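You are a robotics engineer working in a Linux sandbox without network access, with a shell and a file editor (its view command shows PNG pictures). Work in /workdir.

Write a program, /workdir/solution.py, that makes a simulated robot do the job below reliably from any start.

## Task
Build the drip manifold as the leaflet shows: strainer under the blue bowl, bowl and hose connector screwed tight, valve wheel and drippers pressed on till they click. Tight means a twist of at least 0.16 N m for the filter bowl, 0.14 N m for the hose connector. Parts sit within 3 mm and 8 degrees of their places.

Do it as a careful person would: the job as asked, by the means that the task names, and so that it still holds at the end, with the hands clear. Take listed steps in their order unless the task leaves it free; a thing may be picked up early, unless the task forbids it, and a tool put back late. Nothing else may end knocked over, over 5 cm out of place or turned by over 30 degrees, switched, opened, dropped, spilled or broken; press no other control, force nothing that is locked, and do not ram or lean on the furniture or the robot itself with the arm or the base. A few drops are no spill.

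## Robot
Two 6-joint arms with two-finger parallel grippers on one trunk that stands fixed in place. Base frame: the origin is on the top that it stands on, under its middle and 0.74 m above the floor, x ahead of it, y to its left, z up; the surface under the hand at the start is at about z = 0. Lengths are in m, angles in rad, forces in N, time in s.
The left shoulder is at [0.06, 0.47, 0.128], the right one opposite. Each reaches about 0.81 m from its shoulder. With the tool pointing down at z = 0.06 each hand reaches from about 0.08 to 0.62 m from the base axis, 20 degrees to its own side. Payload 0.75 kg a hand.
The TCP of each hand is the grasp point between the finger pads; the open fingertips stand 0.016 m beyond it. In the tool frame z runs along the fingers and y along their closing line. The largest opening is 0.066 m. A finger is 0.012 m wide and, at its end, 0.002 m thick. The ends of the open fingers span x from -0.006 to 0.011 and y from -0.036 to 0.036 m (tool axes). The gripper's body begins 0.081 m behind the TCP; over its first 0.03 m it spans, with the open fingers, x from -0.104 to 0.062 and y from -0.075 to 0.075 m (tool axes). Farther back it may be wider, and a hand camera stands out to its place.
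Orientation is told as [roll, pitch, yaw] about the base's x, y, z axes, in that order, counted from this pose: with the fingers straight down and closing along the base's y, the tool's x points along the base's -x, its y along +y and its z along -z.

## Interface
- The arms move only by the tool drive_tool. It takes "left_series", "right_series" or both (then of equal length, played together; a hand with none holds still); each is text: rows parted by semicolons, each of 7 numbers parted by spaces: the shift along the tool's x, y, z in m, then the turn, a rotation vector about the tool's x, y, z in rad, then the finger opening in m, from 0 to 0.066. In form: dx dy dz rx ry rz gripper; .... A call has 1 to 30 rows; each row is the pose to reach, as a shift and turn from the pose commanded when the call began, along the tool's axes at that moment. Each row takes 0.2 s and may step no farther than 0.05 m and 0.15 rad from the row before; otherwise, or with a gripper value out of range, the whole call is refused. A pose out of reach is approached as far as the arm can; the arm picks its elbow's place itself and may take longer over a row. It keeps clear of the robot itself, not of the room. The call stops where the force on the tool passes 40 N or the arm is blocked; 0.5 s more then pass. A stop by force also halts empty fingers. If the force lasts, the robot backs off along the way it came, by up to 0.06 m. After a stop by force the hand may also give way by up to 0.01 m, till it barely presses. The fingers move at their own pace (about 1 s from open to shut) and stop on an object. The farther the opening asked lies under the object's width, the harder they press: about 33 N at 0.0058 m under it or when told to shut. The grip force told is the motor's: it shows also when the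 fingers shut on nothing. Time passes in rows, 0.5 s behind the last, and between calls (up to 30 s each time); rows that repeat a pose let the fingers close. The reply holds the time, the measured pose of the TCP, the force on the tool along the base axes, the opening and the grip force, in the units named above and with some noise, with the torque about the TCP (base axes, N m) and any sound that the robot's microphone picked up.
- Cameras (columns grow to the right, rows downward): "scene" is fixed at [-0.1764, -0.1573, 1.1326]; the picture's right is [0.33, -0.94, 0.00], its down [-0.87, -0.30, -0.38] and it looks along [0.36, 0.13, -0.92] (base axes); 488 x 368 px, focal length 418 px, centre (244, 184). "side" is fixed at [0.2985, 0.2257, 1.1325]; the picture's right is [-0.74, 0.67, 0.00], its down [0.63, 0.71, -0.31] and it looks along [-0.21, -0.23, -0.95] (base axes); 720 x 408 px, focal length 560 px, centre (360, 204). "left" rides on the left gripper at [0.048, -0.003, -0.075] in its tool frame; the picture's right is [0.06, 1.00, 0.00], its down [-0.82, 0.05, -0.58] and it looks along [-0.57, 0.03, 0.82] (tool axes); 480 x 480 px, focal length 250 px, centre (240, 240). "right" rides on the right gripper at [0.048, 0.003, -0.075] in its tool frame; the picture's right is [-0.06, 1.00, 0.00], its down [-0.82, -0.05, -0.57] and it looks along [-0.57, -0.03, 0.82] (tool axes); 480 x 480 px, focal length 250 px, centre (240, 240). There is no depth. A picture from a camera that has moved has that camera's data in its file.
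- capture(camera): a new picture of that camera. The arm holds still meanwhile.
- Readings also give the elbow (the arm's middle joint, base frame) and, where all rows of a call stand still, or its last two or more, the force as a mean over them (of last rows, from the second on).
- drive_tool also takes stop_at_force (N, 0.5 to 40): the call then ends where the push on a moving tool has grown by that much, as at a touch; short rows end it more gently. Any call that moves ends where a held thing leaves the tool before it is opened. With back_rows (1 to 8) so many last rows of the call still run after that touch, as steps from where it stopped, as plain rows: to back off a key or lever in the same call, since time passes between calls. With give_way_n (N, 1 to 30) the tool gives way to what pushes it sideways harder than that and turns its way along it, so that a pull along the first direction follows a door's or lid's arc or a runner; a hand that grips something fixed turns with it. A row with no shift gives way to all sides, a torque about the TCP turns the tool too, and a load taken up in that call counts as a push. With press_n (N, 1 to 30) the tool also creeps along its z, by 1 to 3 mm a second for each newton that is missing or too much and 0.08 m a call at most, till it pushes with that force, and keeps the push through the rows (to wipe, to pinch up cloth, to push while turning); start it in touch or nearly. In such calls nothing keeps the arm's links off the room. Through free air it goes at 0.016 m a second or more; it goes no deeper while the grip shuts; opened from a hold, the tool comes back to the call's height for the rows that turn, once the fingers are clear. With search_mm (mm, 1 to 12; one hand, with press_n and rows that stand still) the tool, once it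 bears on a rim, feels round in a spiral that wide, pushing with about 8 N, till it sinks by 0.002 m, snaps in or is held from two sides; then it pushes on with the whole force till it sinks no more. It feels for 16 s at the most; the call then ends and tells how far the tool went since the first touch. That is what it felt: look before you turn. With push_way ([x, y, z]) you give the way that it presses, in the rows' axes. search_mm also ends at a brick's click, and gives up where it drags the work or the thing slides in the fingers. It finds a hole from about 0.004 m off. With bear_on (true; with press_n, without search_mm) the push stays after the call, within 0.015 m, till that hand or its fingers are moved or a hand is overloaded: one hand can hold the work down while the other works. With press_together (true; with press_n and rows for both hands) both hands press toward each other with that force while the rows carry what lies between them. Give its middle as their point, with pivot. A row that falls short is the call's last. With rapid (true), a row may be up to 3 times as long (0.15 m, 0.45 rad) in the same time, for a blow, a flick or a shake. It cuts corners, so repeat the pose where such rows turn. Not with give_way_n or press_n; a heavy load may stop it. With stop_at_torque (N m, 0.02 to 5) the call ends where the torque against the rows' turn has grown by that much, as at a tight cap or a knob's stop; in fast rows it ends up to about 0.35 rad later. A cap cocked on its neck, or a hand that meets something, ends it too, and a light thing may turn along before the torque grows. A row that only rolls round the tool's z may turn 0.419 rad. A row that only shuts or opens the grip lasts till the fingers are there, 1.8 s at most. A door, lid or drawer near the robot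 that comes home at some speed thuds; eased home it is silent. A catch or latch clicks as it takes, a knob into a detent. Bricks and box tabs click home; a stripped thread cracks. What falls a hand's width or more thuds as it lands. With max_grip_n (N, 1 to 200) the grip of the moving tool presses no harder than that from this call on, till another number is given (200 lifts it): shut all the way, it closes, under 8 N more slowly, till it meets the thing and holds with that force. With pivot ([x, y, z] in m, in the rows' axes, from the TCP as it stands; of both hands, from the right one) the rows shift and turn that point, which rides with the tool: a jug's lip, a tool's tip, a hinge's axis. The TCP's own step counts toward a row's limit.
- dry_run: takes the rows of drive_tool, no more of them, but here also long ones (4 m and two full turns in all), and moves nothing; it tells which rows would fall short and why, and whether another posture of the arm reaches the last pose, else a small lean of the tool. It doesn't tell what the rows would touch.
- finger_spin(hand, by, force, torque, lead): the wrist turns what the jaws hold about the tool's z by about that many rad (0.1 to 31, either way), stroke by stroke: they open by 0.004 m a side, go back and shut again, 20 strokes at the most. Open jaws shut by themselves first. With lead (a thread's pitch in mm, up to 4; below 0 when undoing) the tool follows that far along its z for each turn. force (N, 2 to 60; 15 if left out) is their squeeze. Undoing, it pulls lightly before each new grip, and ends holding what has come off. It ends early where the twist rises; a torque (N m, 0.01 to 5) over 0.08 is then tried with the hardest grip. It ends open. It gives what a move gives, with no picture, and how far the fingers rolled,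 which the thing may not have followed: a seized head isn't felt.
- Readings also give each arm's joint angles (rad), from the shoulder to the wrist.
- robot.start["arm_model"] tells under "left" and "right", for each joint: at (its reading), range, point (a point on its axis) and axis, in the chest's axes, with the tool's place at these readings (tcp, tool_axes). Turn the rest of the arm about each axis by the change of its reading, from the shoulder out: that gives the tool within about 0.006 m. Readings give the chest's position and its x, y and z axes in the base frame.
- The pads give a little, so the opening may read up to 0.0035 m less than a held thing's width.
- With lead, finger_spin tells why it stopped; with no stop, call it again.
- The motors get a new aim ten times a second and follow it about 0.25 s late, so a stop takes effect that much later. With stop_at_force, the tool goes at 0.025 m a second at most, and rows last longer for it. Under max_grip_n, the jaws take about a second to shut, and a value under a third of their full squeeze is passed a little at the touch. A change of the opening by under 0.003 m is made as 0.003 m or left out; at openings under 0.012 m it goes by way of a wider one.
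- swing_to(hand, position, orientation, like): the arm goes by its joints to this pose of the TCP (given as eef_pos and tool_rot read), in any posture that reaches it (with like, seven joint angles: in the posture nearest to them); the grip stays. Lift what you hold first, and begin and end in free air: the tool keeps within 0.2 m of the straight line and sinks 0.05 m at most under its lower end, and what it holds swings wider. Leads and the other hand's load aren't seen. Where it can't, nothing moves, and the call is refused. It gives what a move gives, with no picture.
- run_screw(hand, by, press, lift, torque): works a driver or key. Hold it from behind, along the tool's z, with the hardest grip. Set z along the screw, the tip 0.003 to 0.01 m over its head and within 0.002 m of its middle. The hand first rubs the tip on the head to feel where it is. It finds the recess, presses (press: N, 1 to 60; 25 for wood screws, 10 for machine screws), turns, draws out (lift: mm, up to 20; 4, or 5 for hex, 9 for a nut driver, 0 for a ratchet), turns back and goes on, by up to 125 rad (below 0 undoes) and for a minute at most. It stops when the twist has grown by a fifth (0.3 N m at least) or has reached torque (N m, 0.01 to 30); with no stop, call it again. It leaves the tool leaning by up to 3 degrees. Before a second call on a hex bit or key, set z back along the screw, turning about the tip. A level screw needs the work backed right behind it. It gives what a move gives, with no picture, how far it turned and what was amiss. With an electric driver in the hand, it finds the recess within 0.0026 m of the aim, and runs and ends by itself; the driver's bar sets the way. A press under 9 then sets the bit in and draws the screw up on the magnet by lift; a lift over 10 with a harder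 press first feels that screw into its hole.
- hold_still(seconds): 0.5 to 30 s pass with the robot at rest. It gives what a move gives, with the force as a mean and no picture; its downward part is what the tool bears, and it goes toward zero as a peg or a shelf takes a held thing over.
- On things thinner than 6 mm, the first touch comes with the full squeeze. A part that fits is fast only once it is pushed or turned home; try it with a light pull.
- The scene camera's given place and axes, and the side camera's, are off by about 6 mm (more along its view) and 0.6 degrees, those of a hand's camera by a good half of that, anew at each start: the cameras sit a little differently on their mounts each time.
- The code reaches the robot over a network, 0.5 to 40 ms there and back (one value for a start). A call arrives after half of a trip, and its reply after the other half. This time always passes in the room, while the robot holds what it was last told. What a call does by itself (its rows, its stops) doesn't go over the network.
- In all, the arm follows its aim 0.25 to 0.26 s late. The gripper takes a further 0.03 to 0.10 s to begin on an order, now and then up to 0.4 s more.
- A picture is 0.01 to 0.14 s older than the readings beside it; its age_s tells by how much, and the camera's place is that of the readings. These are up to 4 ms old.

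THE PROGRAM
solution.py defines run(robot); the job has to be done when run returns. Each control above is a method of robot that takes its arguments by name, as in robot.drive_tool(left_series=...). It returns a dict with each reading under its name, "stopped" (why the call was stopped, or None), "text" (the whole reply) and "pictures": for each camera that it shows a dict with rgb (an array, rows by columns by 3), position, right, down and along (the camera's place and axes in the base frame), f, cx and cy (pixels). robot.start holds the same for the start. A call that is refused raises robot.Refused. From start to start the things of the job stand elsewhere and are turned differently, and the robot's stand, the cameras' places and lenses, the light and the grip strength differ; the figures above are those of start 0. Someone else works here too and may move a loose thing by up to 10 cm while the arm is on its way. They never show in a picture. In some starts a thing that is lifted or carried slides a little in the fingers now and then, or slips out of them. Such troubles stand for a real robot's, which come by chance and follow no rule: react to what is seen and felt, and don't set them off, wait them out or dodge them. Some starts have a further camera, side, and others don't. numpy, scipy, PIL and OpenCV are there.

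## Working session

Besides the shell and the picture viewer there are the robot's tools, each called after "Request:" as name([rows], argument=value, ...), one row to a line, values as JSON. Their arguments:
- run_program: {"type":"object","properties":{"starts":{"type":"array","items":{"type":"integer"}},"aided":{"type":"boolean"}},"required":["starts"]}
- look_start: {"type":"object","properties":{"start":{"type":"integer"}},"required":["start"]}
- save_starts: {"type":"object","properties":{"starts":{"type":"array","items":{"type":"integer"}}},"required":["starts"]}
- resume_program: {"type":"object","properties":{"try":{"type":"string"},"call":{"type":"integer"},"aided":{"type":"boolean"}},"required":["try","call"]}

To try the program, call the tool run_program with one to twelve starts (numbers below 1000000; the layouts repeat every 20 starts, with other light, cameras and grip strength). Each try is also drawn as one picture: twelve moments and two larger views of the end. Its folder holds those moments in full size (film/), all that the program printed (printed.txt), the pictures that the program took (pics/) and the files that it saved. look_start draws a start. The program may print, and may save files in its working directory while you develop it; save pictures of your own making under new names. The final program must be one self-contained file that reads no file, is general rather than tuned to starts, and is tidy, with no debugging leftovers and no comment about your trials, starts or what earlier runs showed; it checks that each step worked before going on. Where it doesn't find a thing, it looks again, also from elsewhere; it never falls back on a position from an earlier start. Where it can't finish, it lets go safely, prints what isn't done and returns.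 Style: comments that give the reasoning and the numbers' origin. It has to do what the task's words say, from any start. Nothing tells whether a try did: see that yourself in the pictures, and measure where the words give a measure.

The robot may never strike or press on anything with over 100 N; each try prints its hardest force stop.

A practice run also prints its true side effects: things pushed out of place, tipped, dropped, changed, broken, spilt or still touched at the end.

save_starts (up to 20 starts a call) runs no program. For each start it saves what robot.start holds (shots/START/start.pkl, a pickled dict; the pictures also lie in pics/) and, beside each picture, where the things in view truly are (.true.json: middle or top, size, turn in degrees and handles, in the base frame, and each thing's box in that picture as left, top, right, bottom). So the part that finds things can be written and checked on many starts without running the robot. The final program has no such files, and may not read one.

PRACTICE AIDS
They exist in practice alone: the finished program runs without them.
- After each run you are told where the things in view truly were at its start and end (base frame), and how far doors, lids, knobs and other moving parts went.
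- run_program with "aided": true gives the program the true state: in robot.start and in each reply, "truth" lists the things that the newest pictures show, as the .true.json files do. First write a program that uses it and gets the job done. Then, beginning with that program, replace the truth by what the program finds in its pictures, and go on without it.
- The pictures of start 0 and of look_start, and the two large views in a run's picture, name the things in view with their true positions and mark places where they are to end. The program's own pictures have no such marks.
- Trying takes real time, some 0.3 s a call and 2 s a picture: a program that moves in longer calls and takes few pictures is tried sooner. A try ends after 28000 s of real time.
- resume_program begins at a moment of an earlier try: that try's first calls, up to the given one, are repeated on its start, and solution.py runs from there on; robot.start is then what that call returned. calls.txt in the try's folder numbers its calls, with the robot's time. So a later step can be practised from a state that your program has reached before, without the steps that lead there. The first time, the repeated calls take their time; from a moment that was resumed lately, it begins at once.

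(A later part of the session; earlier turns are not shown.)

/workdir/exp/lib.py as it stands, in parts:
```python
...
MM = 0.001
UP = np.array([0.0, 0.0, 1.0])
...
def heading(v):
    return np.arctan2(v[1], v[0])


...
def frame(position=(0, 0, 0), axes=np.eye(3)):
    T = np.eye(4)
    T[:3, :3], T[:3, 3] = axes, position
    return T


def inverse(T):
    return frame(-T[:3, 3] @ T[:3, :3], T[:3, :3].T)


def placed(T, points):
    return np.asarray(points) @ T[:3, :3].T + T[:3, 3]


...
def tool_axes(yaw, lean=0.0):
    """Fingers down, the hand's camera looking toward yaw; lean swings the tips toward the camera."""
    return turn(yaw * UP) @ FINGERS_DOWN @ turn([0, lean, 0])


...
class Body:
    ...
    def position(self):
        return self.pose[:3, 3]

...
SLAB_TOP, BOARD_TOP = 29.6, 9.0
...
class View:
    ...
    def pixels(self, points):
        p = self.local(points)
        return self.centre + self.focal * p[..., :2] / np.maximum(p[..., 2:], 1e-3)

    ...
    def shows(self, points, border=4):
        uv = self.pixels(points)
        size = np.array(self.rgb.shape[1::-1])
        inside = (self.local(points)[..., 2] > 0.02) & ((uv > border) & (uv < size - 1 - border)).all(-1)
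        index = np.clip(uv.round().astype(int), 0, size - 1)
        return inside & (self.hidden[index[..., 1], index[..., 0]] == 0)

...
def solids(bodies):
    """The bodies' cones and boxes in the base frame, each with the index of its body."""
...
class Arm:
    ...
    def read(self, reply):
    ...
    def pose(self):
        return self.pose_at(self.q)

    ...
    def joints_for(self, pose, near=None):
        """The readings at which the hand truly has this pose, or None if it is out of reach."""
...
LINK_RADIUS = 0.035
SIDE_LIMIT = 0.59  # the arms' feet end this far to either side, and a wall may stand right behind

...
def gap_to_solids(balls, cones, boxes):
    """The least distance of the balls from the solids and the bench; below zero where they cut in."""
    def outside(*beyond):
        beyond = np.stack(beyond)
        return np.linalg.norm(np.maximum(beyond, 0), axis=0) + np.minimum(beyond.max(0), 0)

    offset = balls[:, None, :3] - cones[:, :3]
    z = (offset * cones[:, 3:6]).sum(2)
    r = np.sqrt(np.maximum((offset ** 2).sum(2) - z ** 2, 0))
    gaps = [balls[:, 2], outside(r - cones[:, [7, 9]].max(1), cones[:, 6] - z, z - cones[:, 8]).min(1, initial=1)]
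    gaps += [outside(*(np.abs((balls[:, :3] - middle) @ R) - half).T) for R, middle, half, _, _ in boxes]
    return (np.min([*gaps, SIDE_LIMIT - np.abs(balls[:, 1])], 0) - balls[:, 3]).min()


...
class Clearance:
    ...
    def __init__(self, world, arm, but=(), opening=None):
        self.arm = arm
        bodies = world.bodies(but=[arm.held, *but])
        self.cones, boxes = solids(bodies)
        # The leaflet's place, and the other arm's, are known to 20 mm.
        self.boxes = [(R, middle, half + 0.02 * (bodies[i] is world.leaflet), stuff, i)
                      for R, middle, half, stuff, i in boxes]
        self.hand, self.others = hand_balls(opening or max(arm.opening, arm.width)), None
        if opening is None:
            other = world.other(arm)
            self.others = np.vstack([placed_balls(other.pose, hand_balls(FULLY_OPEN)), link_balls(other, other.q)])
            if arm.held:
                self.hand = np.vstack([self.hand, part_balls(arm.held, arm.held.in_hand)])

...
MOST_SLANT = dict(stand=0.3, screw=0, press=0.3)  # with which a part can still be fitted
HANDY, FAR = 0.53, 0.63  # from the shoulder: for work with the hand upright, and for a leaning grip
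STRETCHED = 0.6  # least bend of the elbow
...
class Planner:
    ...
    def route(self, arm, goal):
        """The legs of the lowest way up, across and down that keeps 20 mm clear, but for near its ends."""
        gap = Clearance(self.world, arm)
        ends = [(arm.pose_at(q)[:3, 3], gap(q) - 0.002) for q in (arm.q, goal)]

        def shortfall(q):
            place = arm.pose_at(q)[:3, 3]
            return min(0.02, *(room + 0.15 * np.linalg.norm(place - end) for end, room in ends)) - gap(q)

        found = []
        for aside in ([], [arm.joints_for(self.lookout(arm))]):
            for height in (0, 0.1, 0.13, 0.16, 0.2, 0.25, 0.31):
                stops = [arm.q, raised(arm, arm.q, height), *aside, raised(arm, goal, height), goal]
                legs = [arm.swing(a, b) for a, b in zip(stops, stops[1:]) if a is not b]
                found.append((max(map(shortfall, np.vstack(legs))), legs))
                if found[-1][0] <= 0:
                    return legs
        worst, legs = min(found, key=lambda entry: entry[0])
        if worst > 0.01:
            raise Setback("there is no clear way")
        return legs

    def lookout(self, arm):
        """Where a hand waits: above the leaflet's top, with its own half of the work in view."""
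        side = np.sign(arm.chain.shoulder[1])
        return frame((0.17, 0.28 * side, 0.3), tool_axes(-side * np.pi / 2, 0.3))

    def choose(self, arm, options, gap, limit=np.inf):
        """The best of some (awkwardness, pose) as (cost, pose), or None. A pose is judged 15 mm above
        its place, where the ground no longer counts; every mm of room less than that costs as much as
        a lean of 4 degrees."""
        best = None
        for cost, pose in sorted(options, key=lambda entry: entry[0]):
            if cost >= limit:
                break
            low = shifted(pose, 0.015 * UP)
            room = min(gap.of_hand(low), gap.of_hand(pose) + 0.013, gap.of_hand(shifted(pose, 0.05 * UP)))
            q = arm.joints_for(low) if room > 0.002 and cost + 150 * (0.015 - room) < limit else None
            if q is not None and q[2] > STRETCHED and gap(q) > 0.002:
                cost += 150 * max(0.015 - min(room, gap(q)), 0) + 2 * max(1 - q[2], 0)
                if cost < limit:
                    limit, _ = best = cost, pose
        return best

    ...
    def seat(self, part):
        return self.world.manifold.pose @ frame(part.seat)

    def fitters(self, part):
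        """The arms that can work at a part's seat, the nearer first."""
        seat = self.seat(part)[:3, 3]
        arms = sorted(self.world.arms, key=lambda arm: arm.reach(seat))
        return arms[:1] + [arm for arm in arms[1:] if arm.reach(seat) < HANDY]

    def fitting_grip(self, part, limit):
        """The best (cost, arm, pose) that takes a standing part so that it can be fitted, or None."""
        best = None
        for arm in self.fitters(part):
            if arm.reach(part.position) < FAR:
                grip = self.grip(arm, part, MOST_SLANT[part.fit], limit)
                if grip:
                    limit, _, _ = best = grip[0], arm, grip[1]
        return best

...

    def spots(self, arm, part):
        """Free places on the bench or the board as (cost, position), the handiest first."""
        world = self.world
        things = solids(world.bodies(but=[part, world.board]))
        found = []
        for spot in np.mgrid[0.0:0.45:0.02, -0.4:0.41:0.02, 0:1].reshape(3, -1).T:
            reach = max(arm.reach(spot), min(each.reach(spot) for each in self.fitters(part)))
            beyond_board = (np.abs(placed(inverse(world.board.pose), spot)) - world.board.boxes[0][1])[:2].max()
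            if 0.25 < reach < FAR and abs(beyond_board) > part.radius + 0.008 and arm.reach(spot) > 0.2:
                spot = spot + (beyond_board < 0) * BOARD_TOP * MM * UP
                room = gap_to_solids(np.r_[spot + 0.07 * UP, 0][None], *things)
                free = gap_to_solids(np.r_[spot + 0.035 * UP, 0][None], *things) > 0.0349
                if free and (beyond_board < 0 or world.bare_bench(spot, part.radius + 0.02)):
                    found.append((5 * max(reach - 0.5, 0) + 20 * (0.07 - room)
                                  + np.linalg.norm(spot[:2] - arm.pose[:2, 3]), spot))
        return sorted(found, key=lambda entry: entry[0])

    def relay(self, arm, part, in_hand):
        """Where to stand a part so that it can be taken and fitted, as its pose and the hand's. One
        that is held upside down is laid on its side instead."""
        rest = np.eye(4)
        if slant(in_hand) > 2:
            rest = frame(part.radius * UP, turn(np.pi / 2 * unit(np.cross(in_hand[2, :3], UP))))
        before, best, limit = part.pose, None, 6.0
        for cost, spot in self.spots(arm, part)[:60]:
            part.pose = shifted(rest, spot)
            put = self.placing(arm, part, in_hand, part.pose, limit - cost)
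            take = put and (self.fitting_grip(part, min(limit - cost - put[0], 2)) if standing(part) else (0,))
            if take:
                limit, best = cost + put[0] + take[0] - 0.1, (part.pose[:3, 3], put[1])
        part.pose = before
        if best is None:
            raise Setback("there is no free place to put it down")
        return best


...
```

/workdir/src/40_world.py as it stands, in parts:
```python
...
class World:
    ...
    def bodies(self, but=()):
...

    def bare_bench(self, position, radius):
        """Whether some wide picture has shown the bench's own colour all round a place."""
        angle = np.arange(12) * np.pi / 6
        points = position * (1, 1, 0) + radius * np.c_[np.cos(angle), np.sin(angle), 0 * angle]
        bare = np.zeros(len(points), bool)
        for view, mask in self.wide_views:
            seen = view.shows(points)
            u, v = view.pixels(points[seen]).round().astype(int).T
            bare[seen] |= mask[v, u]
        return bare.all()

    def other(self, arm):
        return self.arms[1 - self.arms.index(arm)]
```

View /workdir/view/scenes0.png

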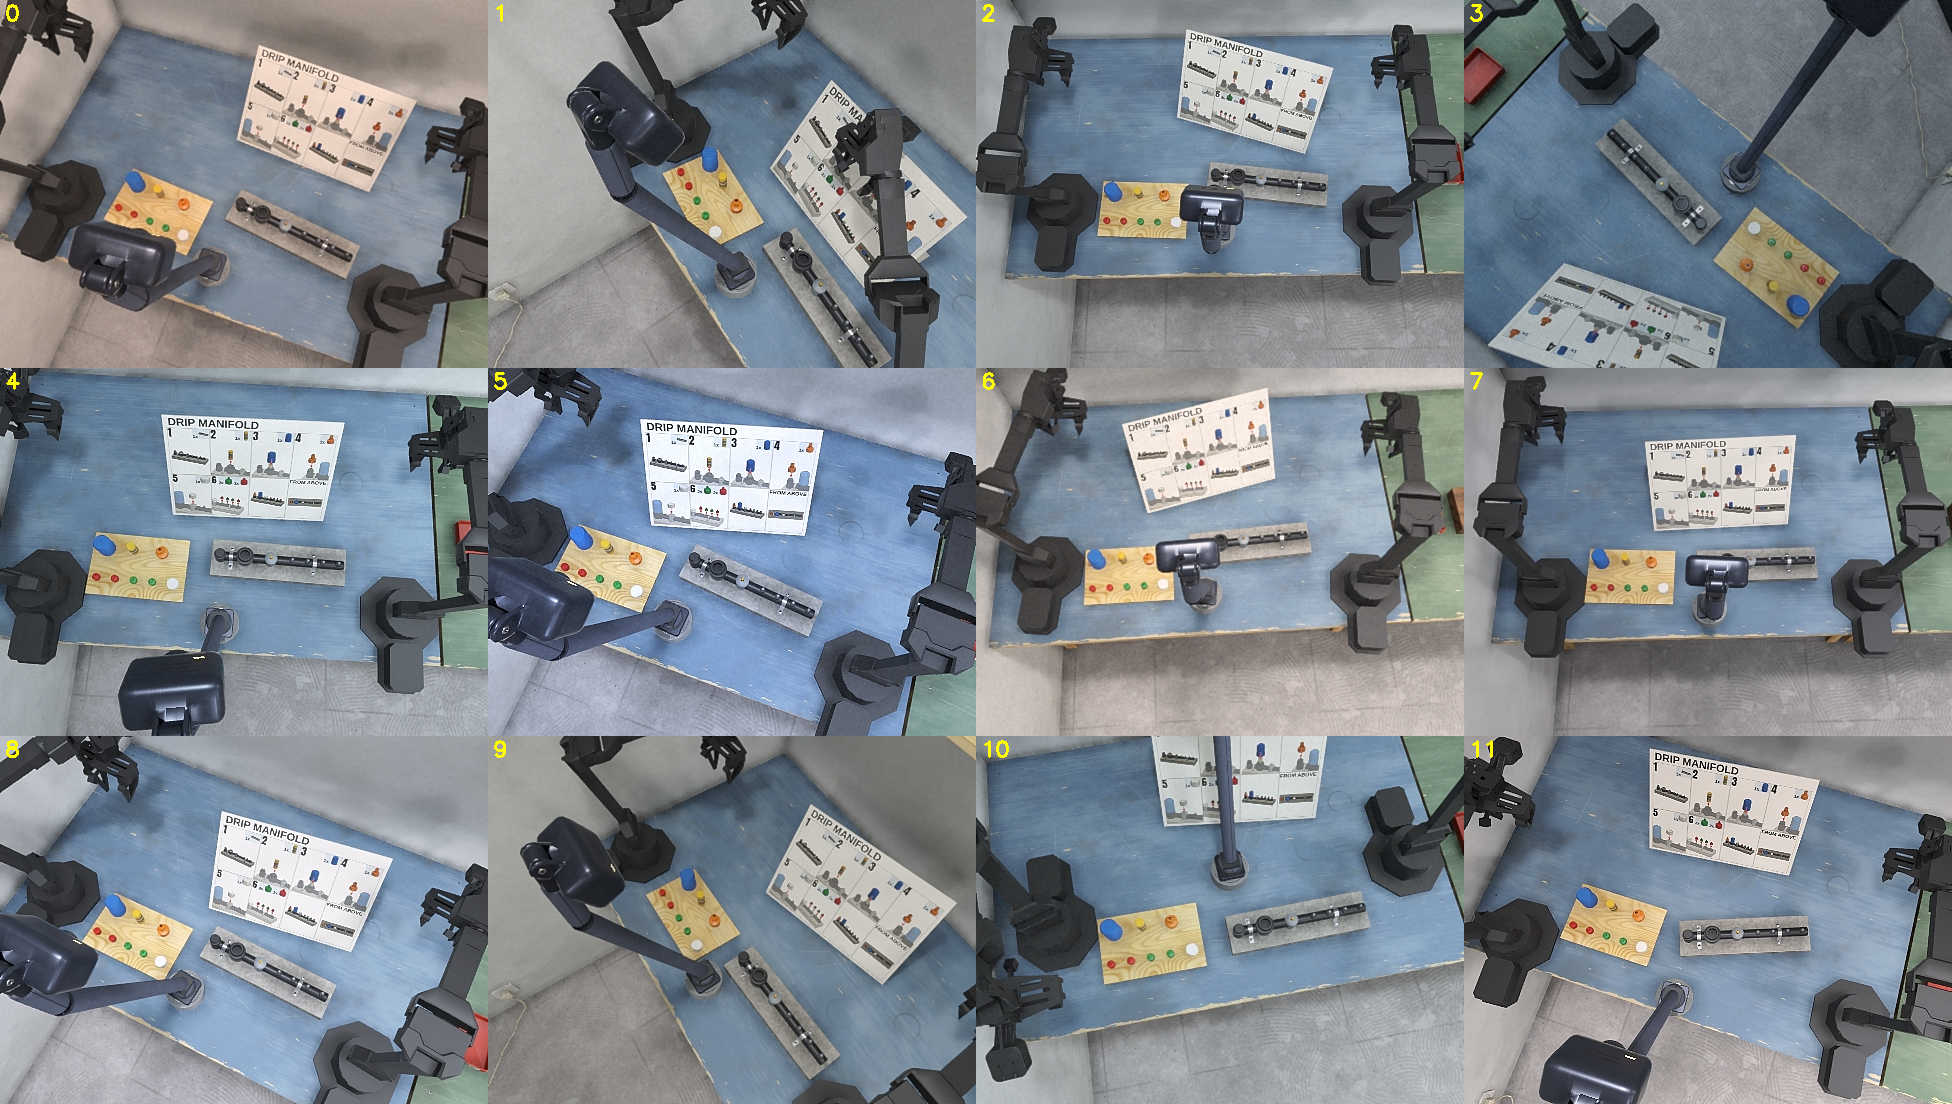

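View /workdir/view/scenes1.png

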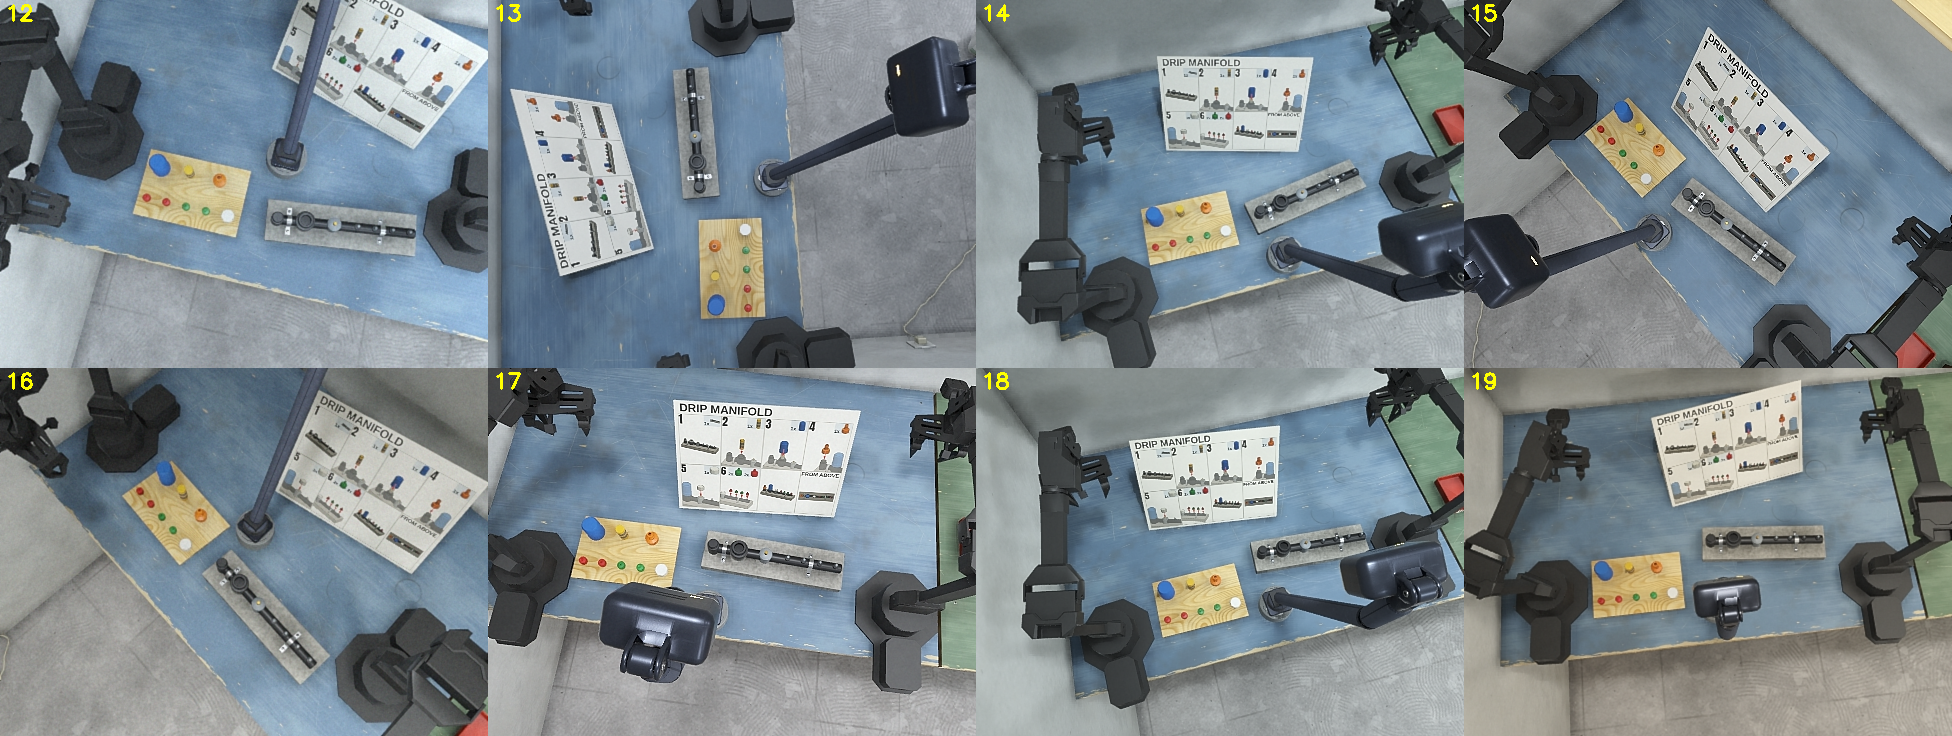

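```bash
cd /workdir && cat > sub.py <<'E'
def sub(f,a,b):
    f='/workdir/src/'+f if '/' not in f else f
    s=open(f).read(); assert s.count(a)==1,(f,a,s.count(a)); open(f,'w').write(s.replace(a,b))
def between(f,a,b,new):
    f='/workdir/src/'+f if '/' not in f else f
    s=open(f).read(); i=s.index(a); j=s.index(b,i+1) if b else len(s); open(f,'w').write(s[:i]+new+s[j:])
E
python3 - <<'E'
from sub import *
f='35_clearance.py'
sub(f,'''    return (np.min([*gaps, SIDE_LIMIT - np.abs(balls[:, 1])], 0) - balls[:, 3]).min()''','''    return (np.min(gaps, 0) - balls[:, 3]).min()''')
sub(f,'''        self.hand, self.others =''','''        # An elbow swings out behind its foot when the hand works close by. At the manifold's far end it
        # has to; on the board's side it is kept in, since the bench may end at a wall there.
        self.boxes.append((np.eye(3), np.sign(world.board.position[1]) * (SIDE_LIMIT + 1) * np.eye(3)[1], np.ones(3), 0, 0))
        self.hand, self.others =''')
sub(f,"# the arms' feet end this far to either side, and a wall may stand right behind","# the arms' feet end this far to either side")
f='40_world.py'
between(f,'    def bare_bench(','    def other(','''    def bare_bench(self, position, radius):
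        """Whether wide pictures have shown the bench's own colour, or a known thing, all round a place."""
        angle = np.arange(12) * np.pi / 6
        points = position * (1, 1, 0) + radius * np.c_[np.cos(angle), np.sin(angle), 0 * angle]
        bare = np.zeros(len(points), bool)
        for view, mask in self.wide_views:
            seen = view.shows(points)
            u, v = view.pixels(points[seen]).round().astype(int).T
            bare[seen] |= mask[v, u]
        things = solids([*self.fixtures, self.stand])
        return all(gap_to_solids(np.r_[point + 0.02 * UP, 0.0199][None], *things) < 0 for point in points[~bare])

''')
f='45_plans.py'
between(f,'    def fitters(','    def fitting_grip(','''    def fitters(self, part):
        """The arms that can work upright above a part's seat, the nearer first."""
        above = placed(self.seat(part), (part.grip_height + 0.03) * UP)
        near, far = sorted(self.world.arms, key=lambda arm: arm.reach(above))
        q = far.joints_for(frame(above, tool_axes(heading(above - far.chain.shoulder))))
        return [near, far] if q is not None and q[2] > STRETCHED + 0.25 else [near]

''')
sub(f,'''HANDY, FAR = 0.53, 0.63  # from the shoulder: for work with the hand upright, and for a leaning grip''','''FAR = 0.61  # from the shoulder; an upright hand reaches 0.58 m, a leaning one a little farther''')
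between(f,'    def spots(','    def relay(','''    def spots(self, arm, part):
        """Free places on the bench or the board as (cost, position), the handiest first."""
        world, fitters = self.world, self.fitters(part)
        things = solids(world.bodies(but=[part, world.board]))
        hand, found = arm.pose[:2, 3], []
        for spot in np.mgrid[0.0:0.45:0.015, -0.4:0.41:0.015, 0:1].reshape(3, -1).T:
            reach = max(arm.reach(spot), min(each.reach(spot) for each in fitters))
            beyond_board = (np.abs(placed(inverse(world.board.pose), spot)) - world.board.boxes[0][1])[:2].max()
            if 0.28 < reach < FAR and abs(beyond_board) > part.radius + 0.006 and arm.reach(spot) > 0.2:
                spot = spot + (beyond_board < 0) * BOARD_TOP * MM * UP
                room = gap_to_solids(np.r_[spot + 0.07 * UP, 0][None], *things)
                free = gap_to_solids(np.r_[spot + 0.035 * UP, 0][None], *things) > 0.0349
                if free and (beyond_board < 0 or world.bare_bench(spot, 0.04)):
                    cost = 6 * max(reach - 0.52, 0) + 15 * (0.07 - room) + np.linalg.norm(spot[:2] - hand)
                    found.append((cost, spot))
        return sorted(found, key=lambda entry: entry[0])

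''')
between(f,'    def lookout(','    def choose(','''    def parking(self, arm):
        """Where a hand waits: on its own side, and higher than the leaflet's top."""
        side = np.sign(arm.chain.shoulder[1])
        return frame((0.28, 0.36 * side, 0.3), tool_axes(-0.6 * side))

    def lookout(self, arm):
        """From here a hand sees its own half of the work, and the middle."""
        side = np.sign(arm.chain.shoulder[1])
        return frame((0.16, 0.25 * side, 0.29), tool_axes(-1.55 * side, 0.4))

''')
sub(f,"[arm.joints_for(self.lookout(arm))]","[arm.joints_for(self.parking(arm))]")
E
cat src/[0-9]*.py exp/dbg.py > exp/lib.py
(python3 exp/t6.py 0 1 2 3 4 5 6 7 8 9 > tmp/a.txt & python3 exp/t6.py 10 11 12 13 14 15 16 17 18 19 > tmp/b.txt; wait); cat tmp/a.txt tmp/b.txt | sed 's/take //g; s/ \+/ /g' | awk '/^layout/{printf "\n%s:",$2; next} {printf "%s |",$0}'
```

```text
0: yellow l27/-3/0 put [105 50 0] l42/-6/0 r52/5/0 seat r40/-7/0 | blue l21/3/9/g14 put [285 20 0] l51/3/9 r54/-5/0 seat r40/-7/0 | orange l34/1/0 seat l51/-7/0 | white r57/15/-9 seat r34/-5/-9 | green l31/0/0 put [300 5 0] l52/3/0 r53/-3/0 seat r21/1/0 | green l26/-1/0 put [300 5 0] l52/3/0 r53/-3/0 seat r24/-1/0 | red l21/-2/9 put [285 5 0] l52/4/9 r53/-5/0 seat r17/5/0 | red l17/-4/17 put [150 80 9] l40/32/17 r56/-6/0 seat r28/-3/-0 | time 34.7 |
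1: yellow l24/6/9 put [105 65 0] l41/-6/9 r54/5/0 seat r42/-2/0 | blue l17/2/26 put [90 65 0] l41/55/26 r54/-12/0 seat r42/-2/-0 | orange l31/-6/0 seat l47/6/0 | white r59/40/-9/g14 seat r35/0/-9 | green l30/-6/0 put [90 80 0] l39/-4/0 r55/3/0 seat r23/-6/0 | green l25/-4/0 put [90 80 0] l39/-4/0 r55/3/0 seat r27/5/0 | red l20/-2/9 put [180 80 0] l41/-2/9 r56/27/0 seat r19/-1/0 | red l16/2/17 put [90 80 0] l39/160/17 r55/3/0 seat r30/3/-0 | time 41.1 |
2: yellow l24/5/9 seat l53/-119/9 | blue l17/1/26 put [180 215 0] l29/5/26 l28/5/0 seat l53/1/0 | orange l31/7/0 seat l47/-1/0 | white r60/26/-9 seat r36/-5/-9 | green l29/-7/0 put [270 20 0] l50/-10/0 r53/-22/0 seat r23/2/0 | green l25/-5/0 put [270 20 0] l50/-10/0 r53/-22/0 seat r27/-1/0 | red l20/-3/9 put [270 20 0] l50/-40/9 r53/-22/0 seat r20/5/0 | red l15/-13/17/g14 put [270 35 0] l49/-40/17 r55/-7/0 seat r31/-3/0 | time 24.6 |
3: yellow l24/-5/0 seat l52/4/0 | blue l17/4/17 put [210 230 0] l29/-2/17 l28/-2/0 seat l52/4/-0 | orange l32/-2/0 seat l46/3/0 | white r59/1/-9 seat r37/0/-9 | green l30/-1/0 put [270 5 0] l51/6/0 r52/-6/0 seat r25/-6/0 | green l25/-0/0 put [270 5 0] l51/6/0 r52/-6/0 seat r28/5/0 | red l20/1/9 put [270 5 0] l51/6/9 r52/-6/0 seat r21/-2/0 | red l15/4/26 put [270 35 0] l49/-40/26 r55/8/0 seat r32/3/-0 | time 21.1 |
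4: yellow l25/2/0 put [90 65 0] l41/-4/0 r54/3/0 seat r44/0/0 | blue l19/21/9/g13 put [90 65 0] l41/70/9 r54/-12/0 seat r44/0/0 | orange l32/-6/0 seat l47/1/0 | white r60/3/-17 seat r37/3/-17 | green l28/-7/0 put [90 80 0] l39/-4/0 r55/3/0 seat r25/-2/0 | green l24/6/0 put [90 80 0] l39/-4/0 r55/3/0 seat r28/-6/0 | red l19/3/17 put [90 80 0] l39/85/17 r55/3/0 seat r21/3/-0 | red l14/-1/26 put [90 80 0] l39/130/26 r55/3/0 seat r32/6/-0 | time 24.2 |
5: yellow l24/4/9 put [90 65 0] l41/-19/9 r54/3/0 seat r43/-4/0 | blue l17/0/26 put [90 65 0] l41/55/26 r54/-12/0 seat r43/-4/-0 | orange l31/5/0 seat l47/1/0 | white r59/27/-9 seat r36/-2/-9 | green l30/6/0 put [75 110 9] l36/-2/0 r58/1/-9 seat r23/5/-9 | green l25/-7/0 put [75 110 9] l36/-2/0 r58/1/-9 seat r27/2/-9 | red l20/-4/9 put [75 110 9] l36/13/9 r58/1/-9 seat r19/-5/-9 | red l16/1/17 put [90 110 9] l37/-5/17 r58/3/-9 seat r31/0/-9 | time 28.4 |
6: yellow l23/6/9 seat l51/89/9 | blue l16/5/26 put [195 215 0] l29/2/26 l29/2/0 seat l52/-0/0 | orange l30/7/0 seat l45/-0/0 | white r59/27/-9 seat r38/-4/-9 | green l30/-7/0 put [255 5 0] l51/22/0 r51/7/0 seat r27/-6/0 | green l25/-4/0 put [255 5 0] l51/22/0 r51/7/0 seat r30/4/0 | red l20/-0/9 put [255 5 0] l51/22/9 r51/7/0 seat r24/-0/-0 | red l16/7/17 put [255 20 0] l49/21/17 r53/7/0 seat r34/0/-0 | time 24.2 |
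7: yellow l24/-7/9 seat l53/113/9 | blue l17/-2/17 put [300 320 0] l29/2/17 l28/2/0 seat l53/-6/-0 | orange l31/-1/0 seat l46/-7/0 | white r61/0/-17 seat r36/-0/-17 | green l28/-1/0 put [180 95 0] l40/-3/0 r58/12/-9 seat r23/-7/-9 | green l23/-2/0 put [180 95 0] l40/-3/0 r58/12/-9 seat r27/5/-9 | red l18/-2/17 put [105 80 0] l39/128/17 r55/-10/0/g14 seat r20/-2/0 | red l13/-3/26 put [105 80 0] l39/128/26 r55/-10/0/g14 seat r31/2/0 | time 32.8 |
8: yellow l25/5/0 put [135 65 0] l41/5/0 r54/-7/0 seat r41/1/0 | blue l18/3/17 put [180 65 0] l43/-1/17 r55/-2/0 seat r41/1/0 | orange l33/6/0 seat l48/-7/0 | white r57/-63/0/g13 seat r35/4/0 | green l32/21/0 put [90 95 9] l38/-5/0 r57/3/-9 seat r22/-0/-9 | green l27/-7/0 put [90 95 9] l38/-5/0 r57/3/-9 seat r26/-5/-9 | red l22/-4/9 put [90 95 9] l38/-5/9 r57/3/-9 seat r19/6/-9 | red l17/0/17 put [90 95 9] l38/55/17 r57/3/-9 seat r29/7/-9 | time 24.0 |
9: yellow l27/1/0 put [225 20 0] l48/-5/0 r52/4/0 seat r39/-5/0 | blue l20/-4/17 put [225 20 0] l48/-5/17 r52/4/0 seat r39/-5/0 | orange l34/5/0 seat l49/-4/0 | white r57/-167/0 seat r33/-2/0 | green l32/19/0 put [225 20 0] l48/-5/0 r52/4/0 seat r20/6/0 | green l27/4/0 put [225 20 0] l48/-5/0 r52/4/0 seat r23/3/0 | red l22/5/9 put [225 20 0] l48/-5/9 r52/4/0 seat r16/-4/-0 | red l17/5/17 put [225 20 0] l48/-5/17 r52/4/0 seat r27/0/0 | time 22.8 |
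10: yellow r23/-4/9 seat r53/116/9 | blue r16/0/26 put [270 -265 0] r30/1/26 r29/1/0 seat r53/-4/-0 | orange r30/-6/0 seat r47/-2/0 | white r36/6/0 put [285 5 0] r53/-5/0 l52/4/0 seat l37/-4/0 | green r30/-6/0 put [285 5 0] r53/-5/0 l52/4/0 seat l25/1/0 | green r26/-1/0 put [285 5 0] r53/-5/0 l52/4/0 seat l29/5/0 | red r22/5/0 put [285 5 0] r53/-5/0 l52/4/0 seat l22/-4/0 | red r18/-1/9 put [285 -10 0] r52/-4/9 l53/5/0 seat l32/-7/0 | time 31.9 |
11: yellow l27/-1/0 put [285 5 0] l52/4/0 r53/-5/0 seat r43/4/0 | blue l22/3/9 put [285 5 0] l52/49/9 r53/-5/0 seat r43/4/-0 | orange l34/6/0 seat l48/4/0 | white r60/5/-17 seat r38/-6/-17 | green l30/4/0 put [285 5 0] l52/-11/0 r53/-5/0 seat r29/-3/0 | green l25/1/0 put [285 5 0] l52/-11/0 r53/-5/0 seat r31/21/0 | red l20/-3/9 put [285 5 0] l52/4/9 r53/-5/0 seat r27/19/0 | red l16/5/17 put [270 20 0] l50/35/17 r53/-7/0 seat r34/15/0 | time 27.3 |
12: yellow r25/-7/0 put [270 5 0] r52/-6/0 l51/6/0 seat l41/-5/0 | blue r18/-3/17 put [270 5 0] r52/-81/17 l51/6/0 seat l41/-5/-0 | orange r33/6/0 seat r49/5/0 | white l59/4/-9 seat l34/-6/-9 | green r33/6/0 put [270 5 0] r52/-6/0 l51/6/0 seat l20/5/0 | green r29/-6/0 put [270 5 0] r52/-6/0 l51/6/0 seat l24/7/0 | red r24/-0/0 put [270 5 0] r52/-6/0 l51/6/0 seat l17/3/0 | red r20/7/9 put [270 5 0] r52/-6/9 l51/6/0 seat l28/-7/0 | time 30.9 |
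13: yellow l27/2/0 put [105 50 0] l42/-6/0 r52/5/0 seat r43/0/0 | blue l22/5/9 put [105 50 0] l43/-6/9 r52/-10/0 seat r43/0/-0 | orange l34/-6/0 seat l49/-4/0 | white r60/3/-17 seat r36/3/-17 | green l29/7/0 put [105 65 0] l41/-6/0 r54/5/0 seat r24/-2/0 | green l24/4/0 put [105 65 0] l41/-6/0 r54/5/0 seat r27/-6/0 | red l20/0/9 put [120 65 0] l41/-8/9 r54/6/0 seat r20/3/0 | red l16/-7/17 put [105 50 0] l42/83/17 r52/-10/0 seat r31/6/-0 | time 25.0 |
14: yellow l29/-4/0 seat l52/-5/0 | blue l24/-1/0 seat l52/-5/0 | orange l35/4/0 seat l45/-6/0 | white r60/-24/-17 seat r37/0/-17 | green l29/1/0 put [240 20 0] l49/-7/0 r52/5/0 seat r24/-6/0 | green l25/-3/0 put [240 20 0] l49/-7/0 r52/5/0 seat r28/6/0 | red l21/5/9 put [240 20 0] l49/8/9 r52/5/0 seat r21/-1/0 | red l17/-4/17 put [240 20 0] l49/8/17 r52/5/0 seat r32/3/0 | time 15.1 |
15: yellow l26/4/0 put [240 5 0] l50/-6/0 r51/6/0 seat r42/5/0 | blue l20/23/9/g14 put [240 5 0] l50/-6/9 r51/6/0 seat r42/5/-0 | orange l33/-5/0 seat l47/-2/0 | white r60/3/-17 seat r36/-6/-17 | green l29/-6/0 put [240 5 0] l50/-21/0 r51/6/0 seat r24/6/0 | green l24/7/0 put [240 5 0] l50/-21/0 r51/6/0 seat r28/2/0 | red l19/5/9 put [240 5 0] l50/-36/9 r51/6/0 seat r21/-2/0 | red l15/1/26 put [240 5 0] l49/159/26 r51/6/0 seat r31/-2/0 | time 35.6 |
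16: yellow r26/0/0 put [240 -10 0] r50/6/0 l51/-6/0 seat l40/-0/0 | blue r19/-2/17 put [240 -25 0] r48/7/17 l53/-5/0 seat l40/-0/0 | orange r34/2/0 seat r49/5/0 | white l58/6/-9 seat l33/-3/-9 | green r33/1/0 put [240 -10 0] r50/6/0 l51/-6/0 seat l21/-0/0 | green r28/3/0 put [240 -10 0] r50/6/0 l51/-6/0 seat l25/5/0 | red r23/6/0 put [240 -10 0] r50/6/0 l51/-6/0 seat l18/-7/0 | red r18/-5/9/g14 put [240 -10 0] r50/6/9 l51/-6/0 seat l28/-7/-0 | time 27.4 |
17: yellow l25/3/0 put [90 65 0] l41/-4/0 r54/3/0 seat r42/-5/0 | blue l19/7/17 put [90 65 0] l41/55/17 r54/-12/0 seat r42/-5/-0 | orange l32/-6/0 seat l48/-0/0 | white r60/3/-17 seat r36/-3/-17 | green l29/-6/0 put [90 80 0] l39/-4/0 r55/3/0 seat r23/4/0 | green l24/7/0 put [90 80 0] l39/-4/0 r55/3/0 seat r27/1/0 | red l19/5/17 put [90 80 0] l39/70/17 r55/3/0 seat r19/-7/0 | red l14/1/26 put [90 80 0] l39/115/26 r55/3/0 seat r31/-1/-0 | time 33.1 |
18: yellow l26/-1/0 put [255 35 0] l48/6/0 r54/6/0 seat r40/5/0 | blue l19/6/17 put [195 50 0] l45/-3/17 r54/-0/0 seat r40/5/0 | orange l33/3/0 seat l49/-4/0 | white r58/28/-9/g14 seat r34/5/-9 | green l30/3/0 put [90 95 9] l38/-5/0 r57/3/-9 seat r20/-6/-9 | green l25/2/0 put [90 95 9] l38/-5/0 r57/3/-9 seat r24/-7/-9 | red l21/2/9 put [90 95 9] l38/-5/9 r57/3/-9 seat r16/-4/-9 | red l16/1/17 put [90 95 9] l38/55/17 r57/3/-9 seat r28/7/-9 | time 34.0 |
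19: yellow l24/1/9 put [285 5 0] l52/-41/9 r53/-5/0 seat r43/-1/0 | blue l17/-4/26 put [90 65 0] l41/55/26 r54/-12/0 seat r43/-1/-0 | orange l31/4/0 seat l48/-2/0 | white r59/13/-9 seat r36/2/-9 | green l30/4/0 put [105 65 0] l41/-6/0 r54/5/0 seat r24/-4/0 | green l25/6/0 put [285 -10 0] l53/20/0 r51/11/0 seat r27/7/0 | red l20/-7/9 put [105 80 0] l40/-7/9/g14 r55/5/0 seat r20/1/0 | red l15/-3/26 put [105 65 0] l40/128/26 r54/5/0 seat r31/5/0 | time 25.8 |
```

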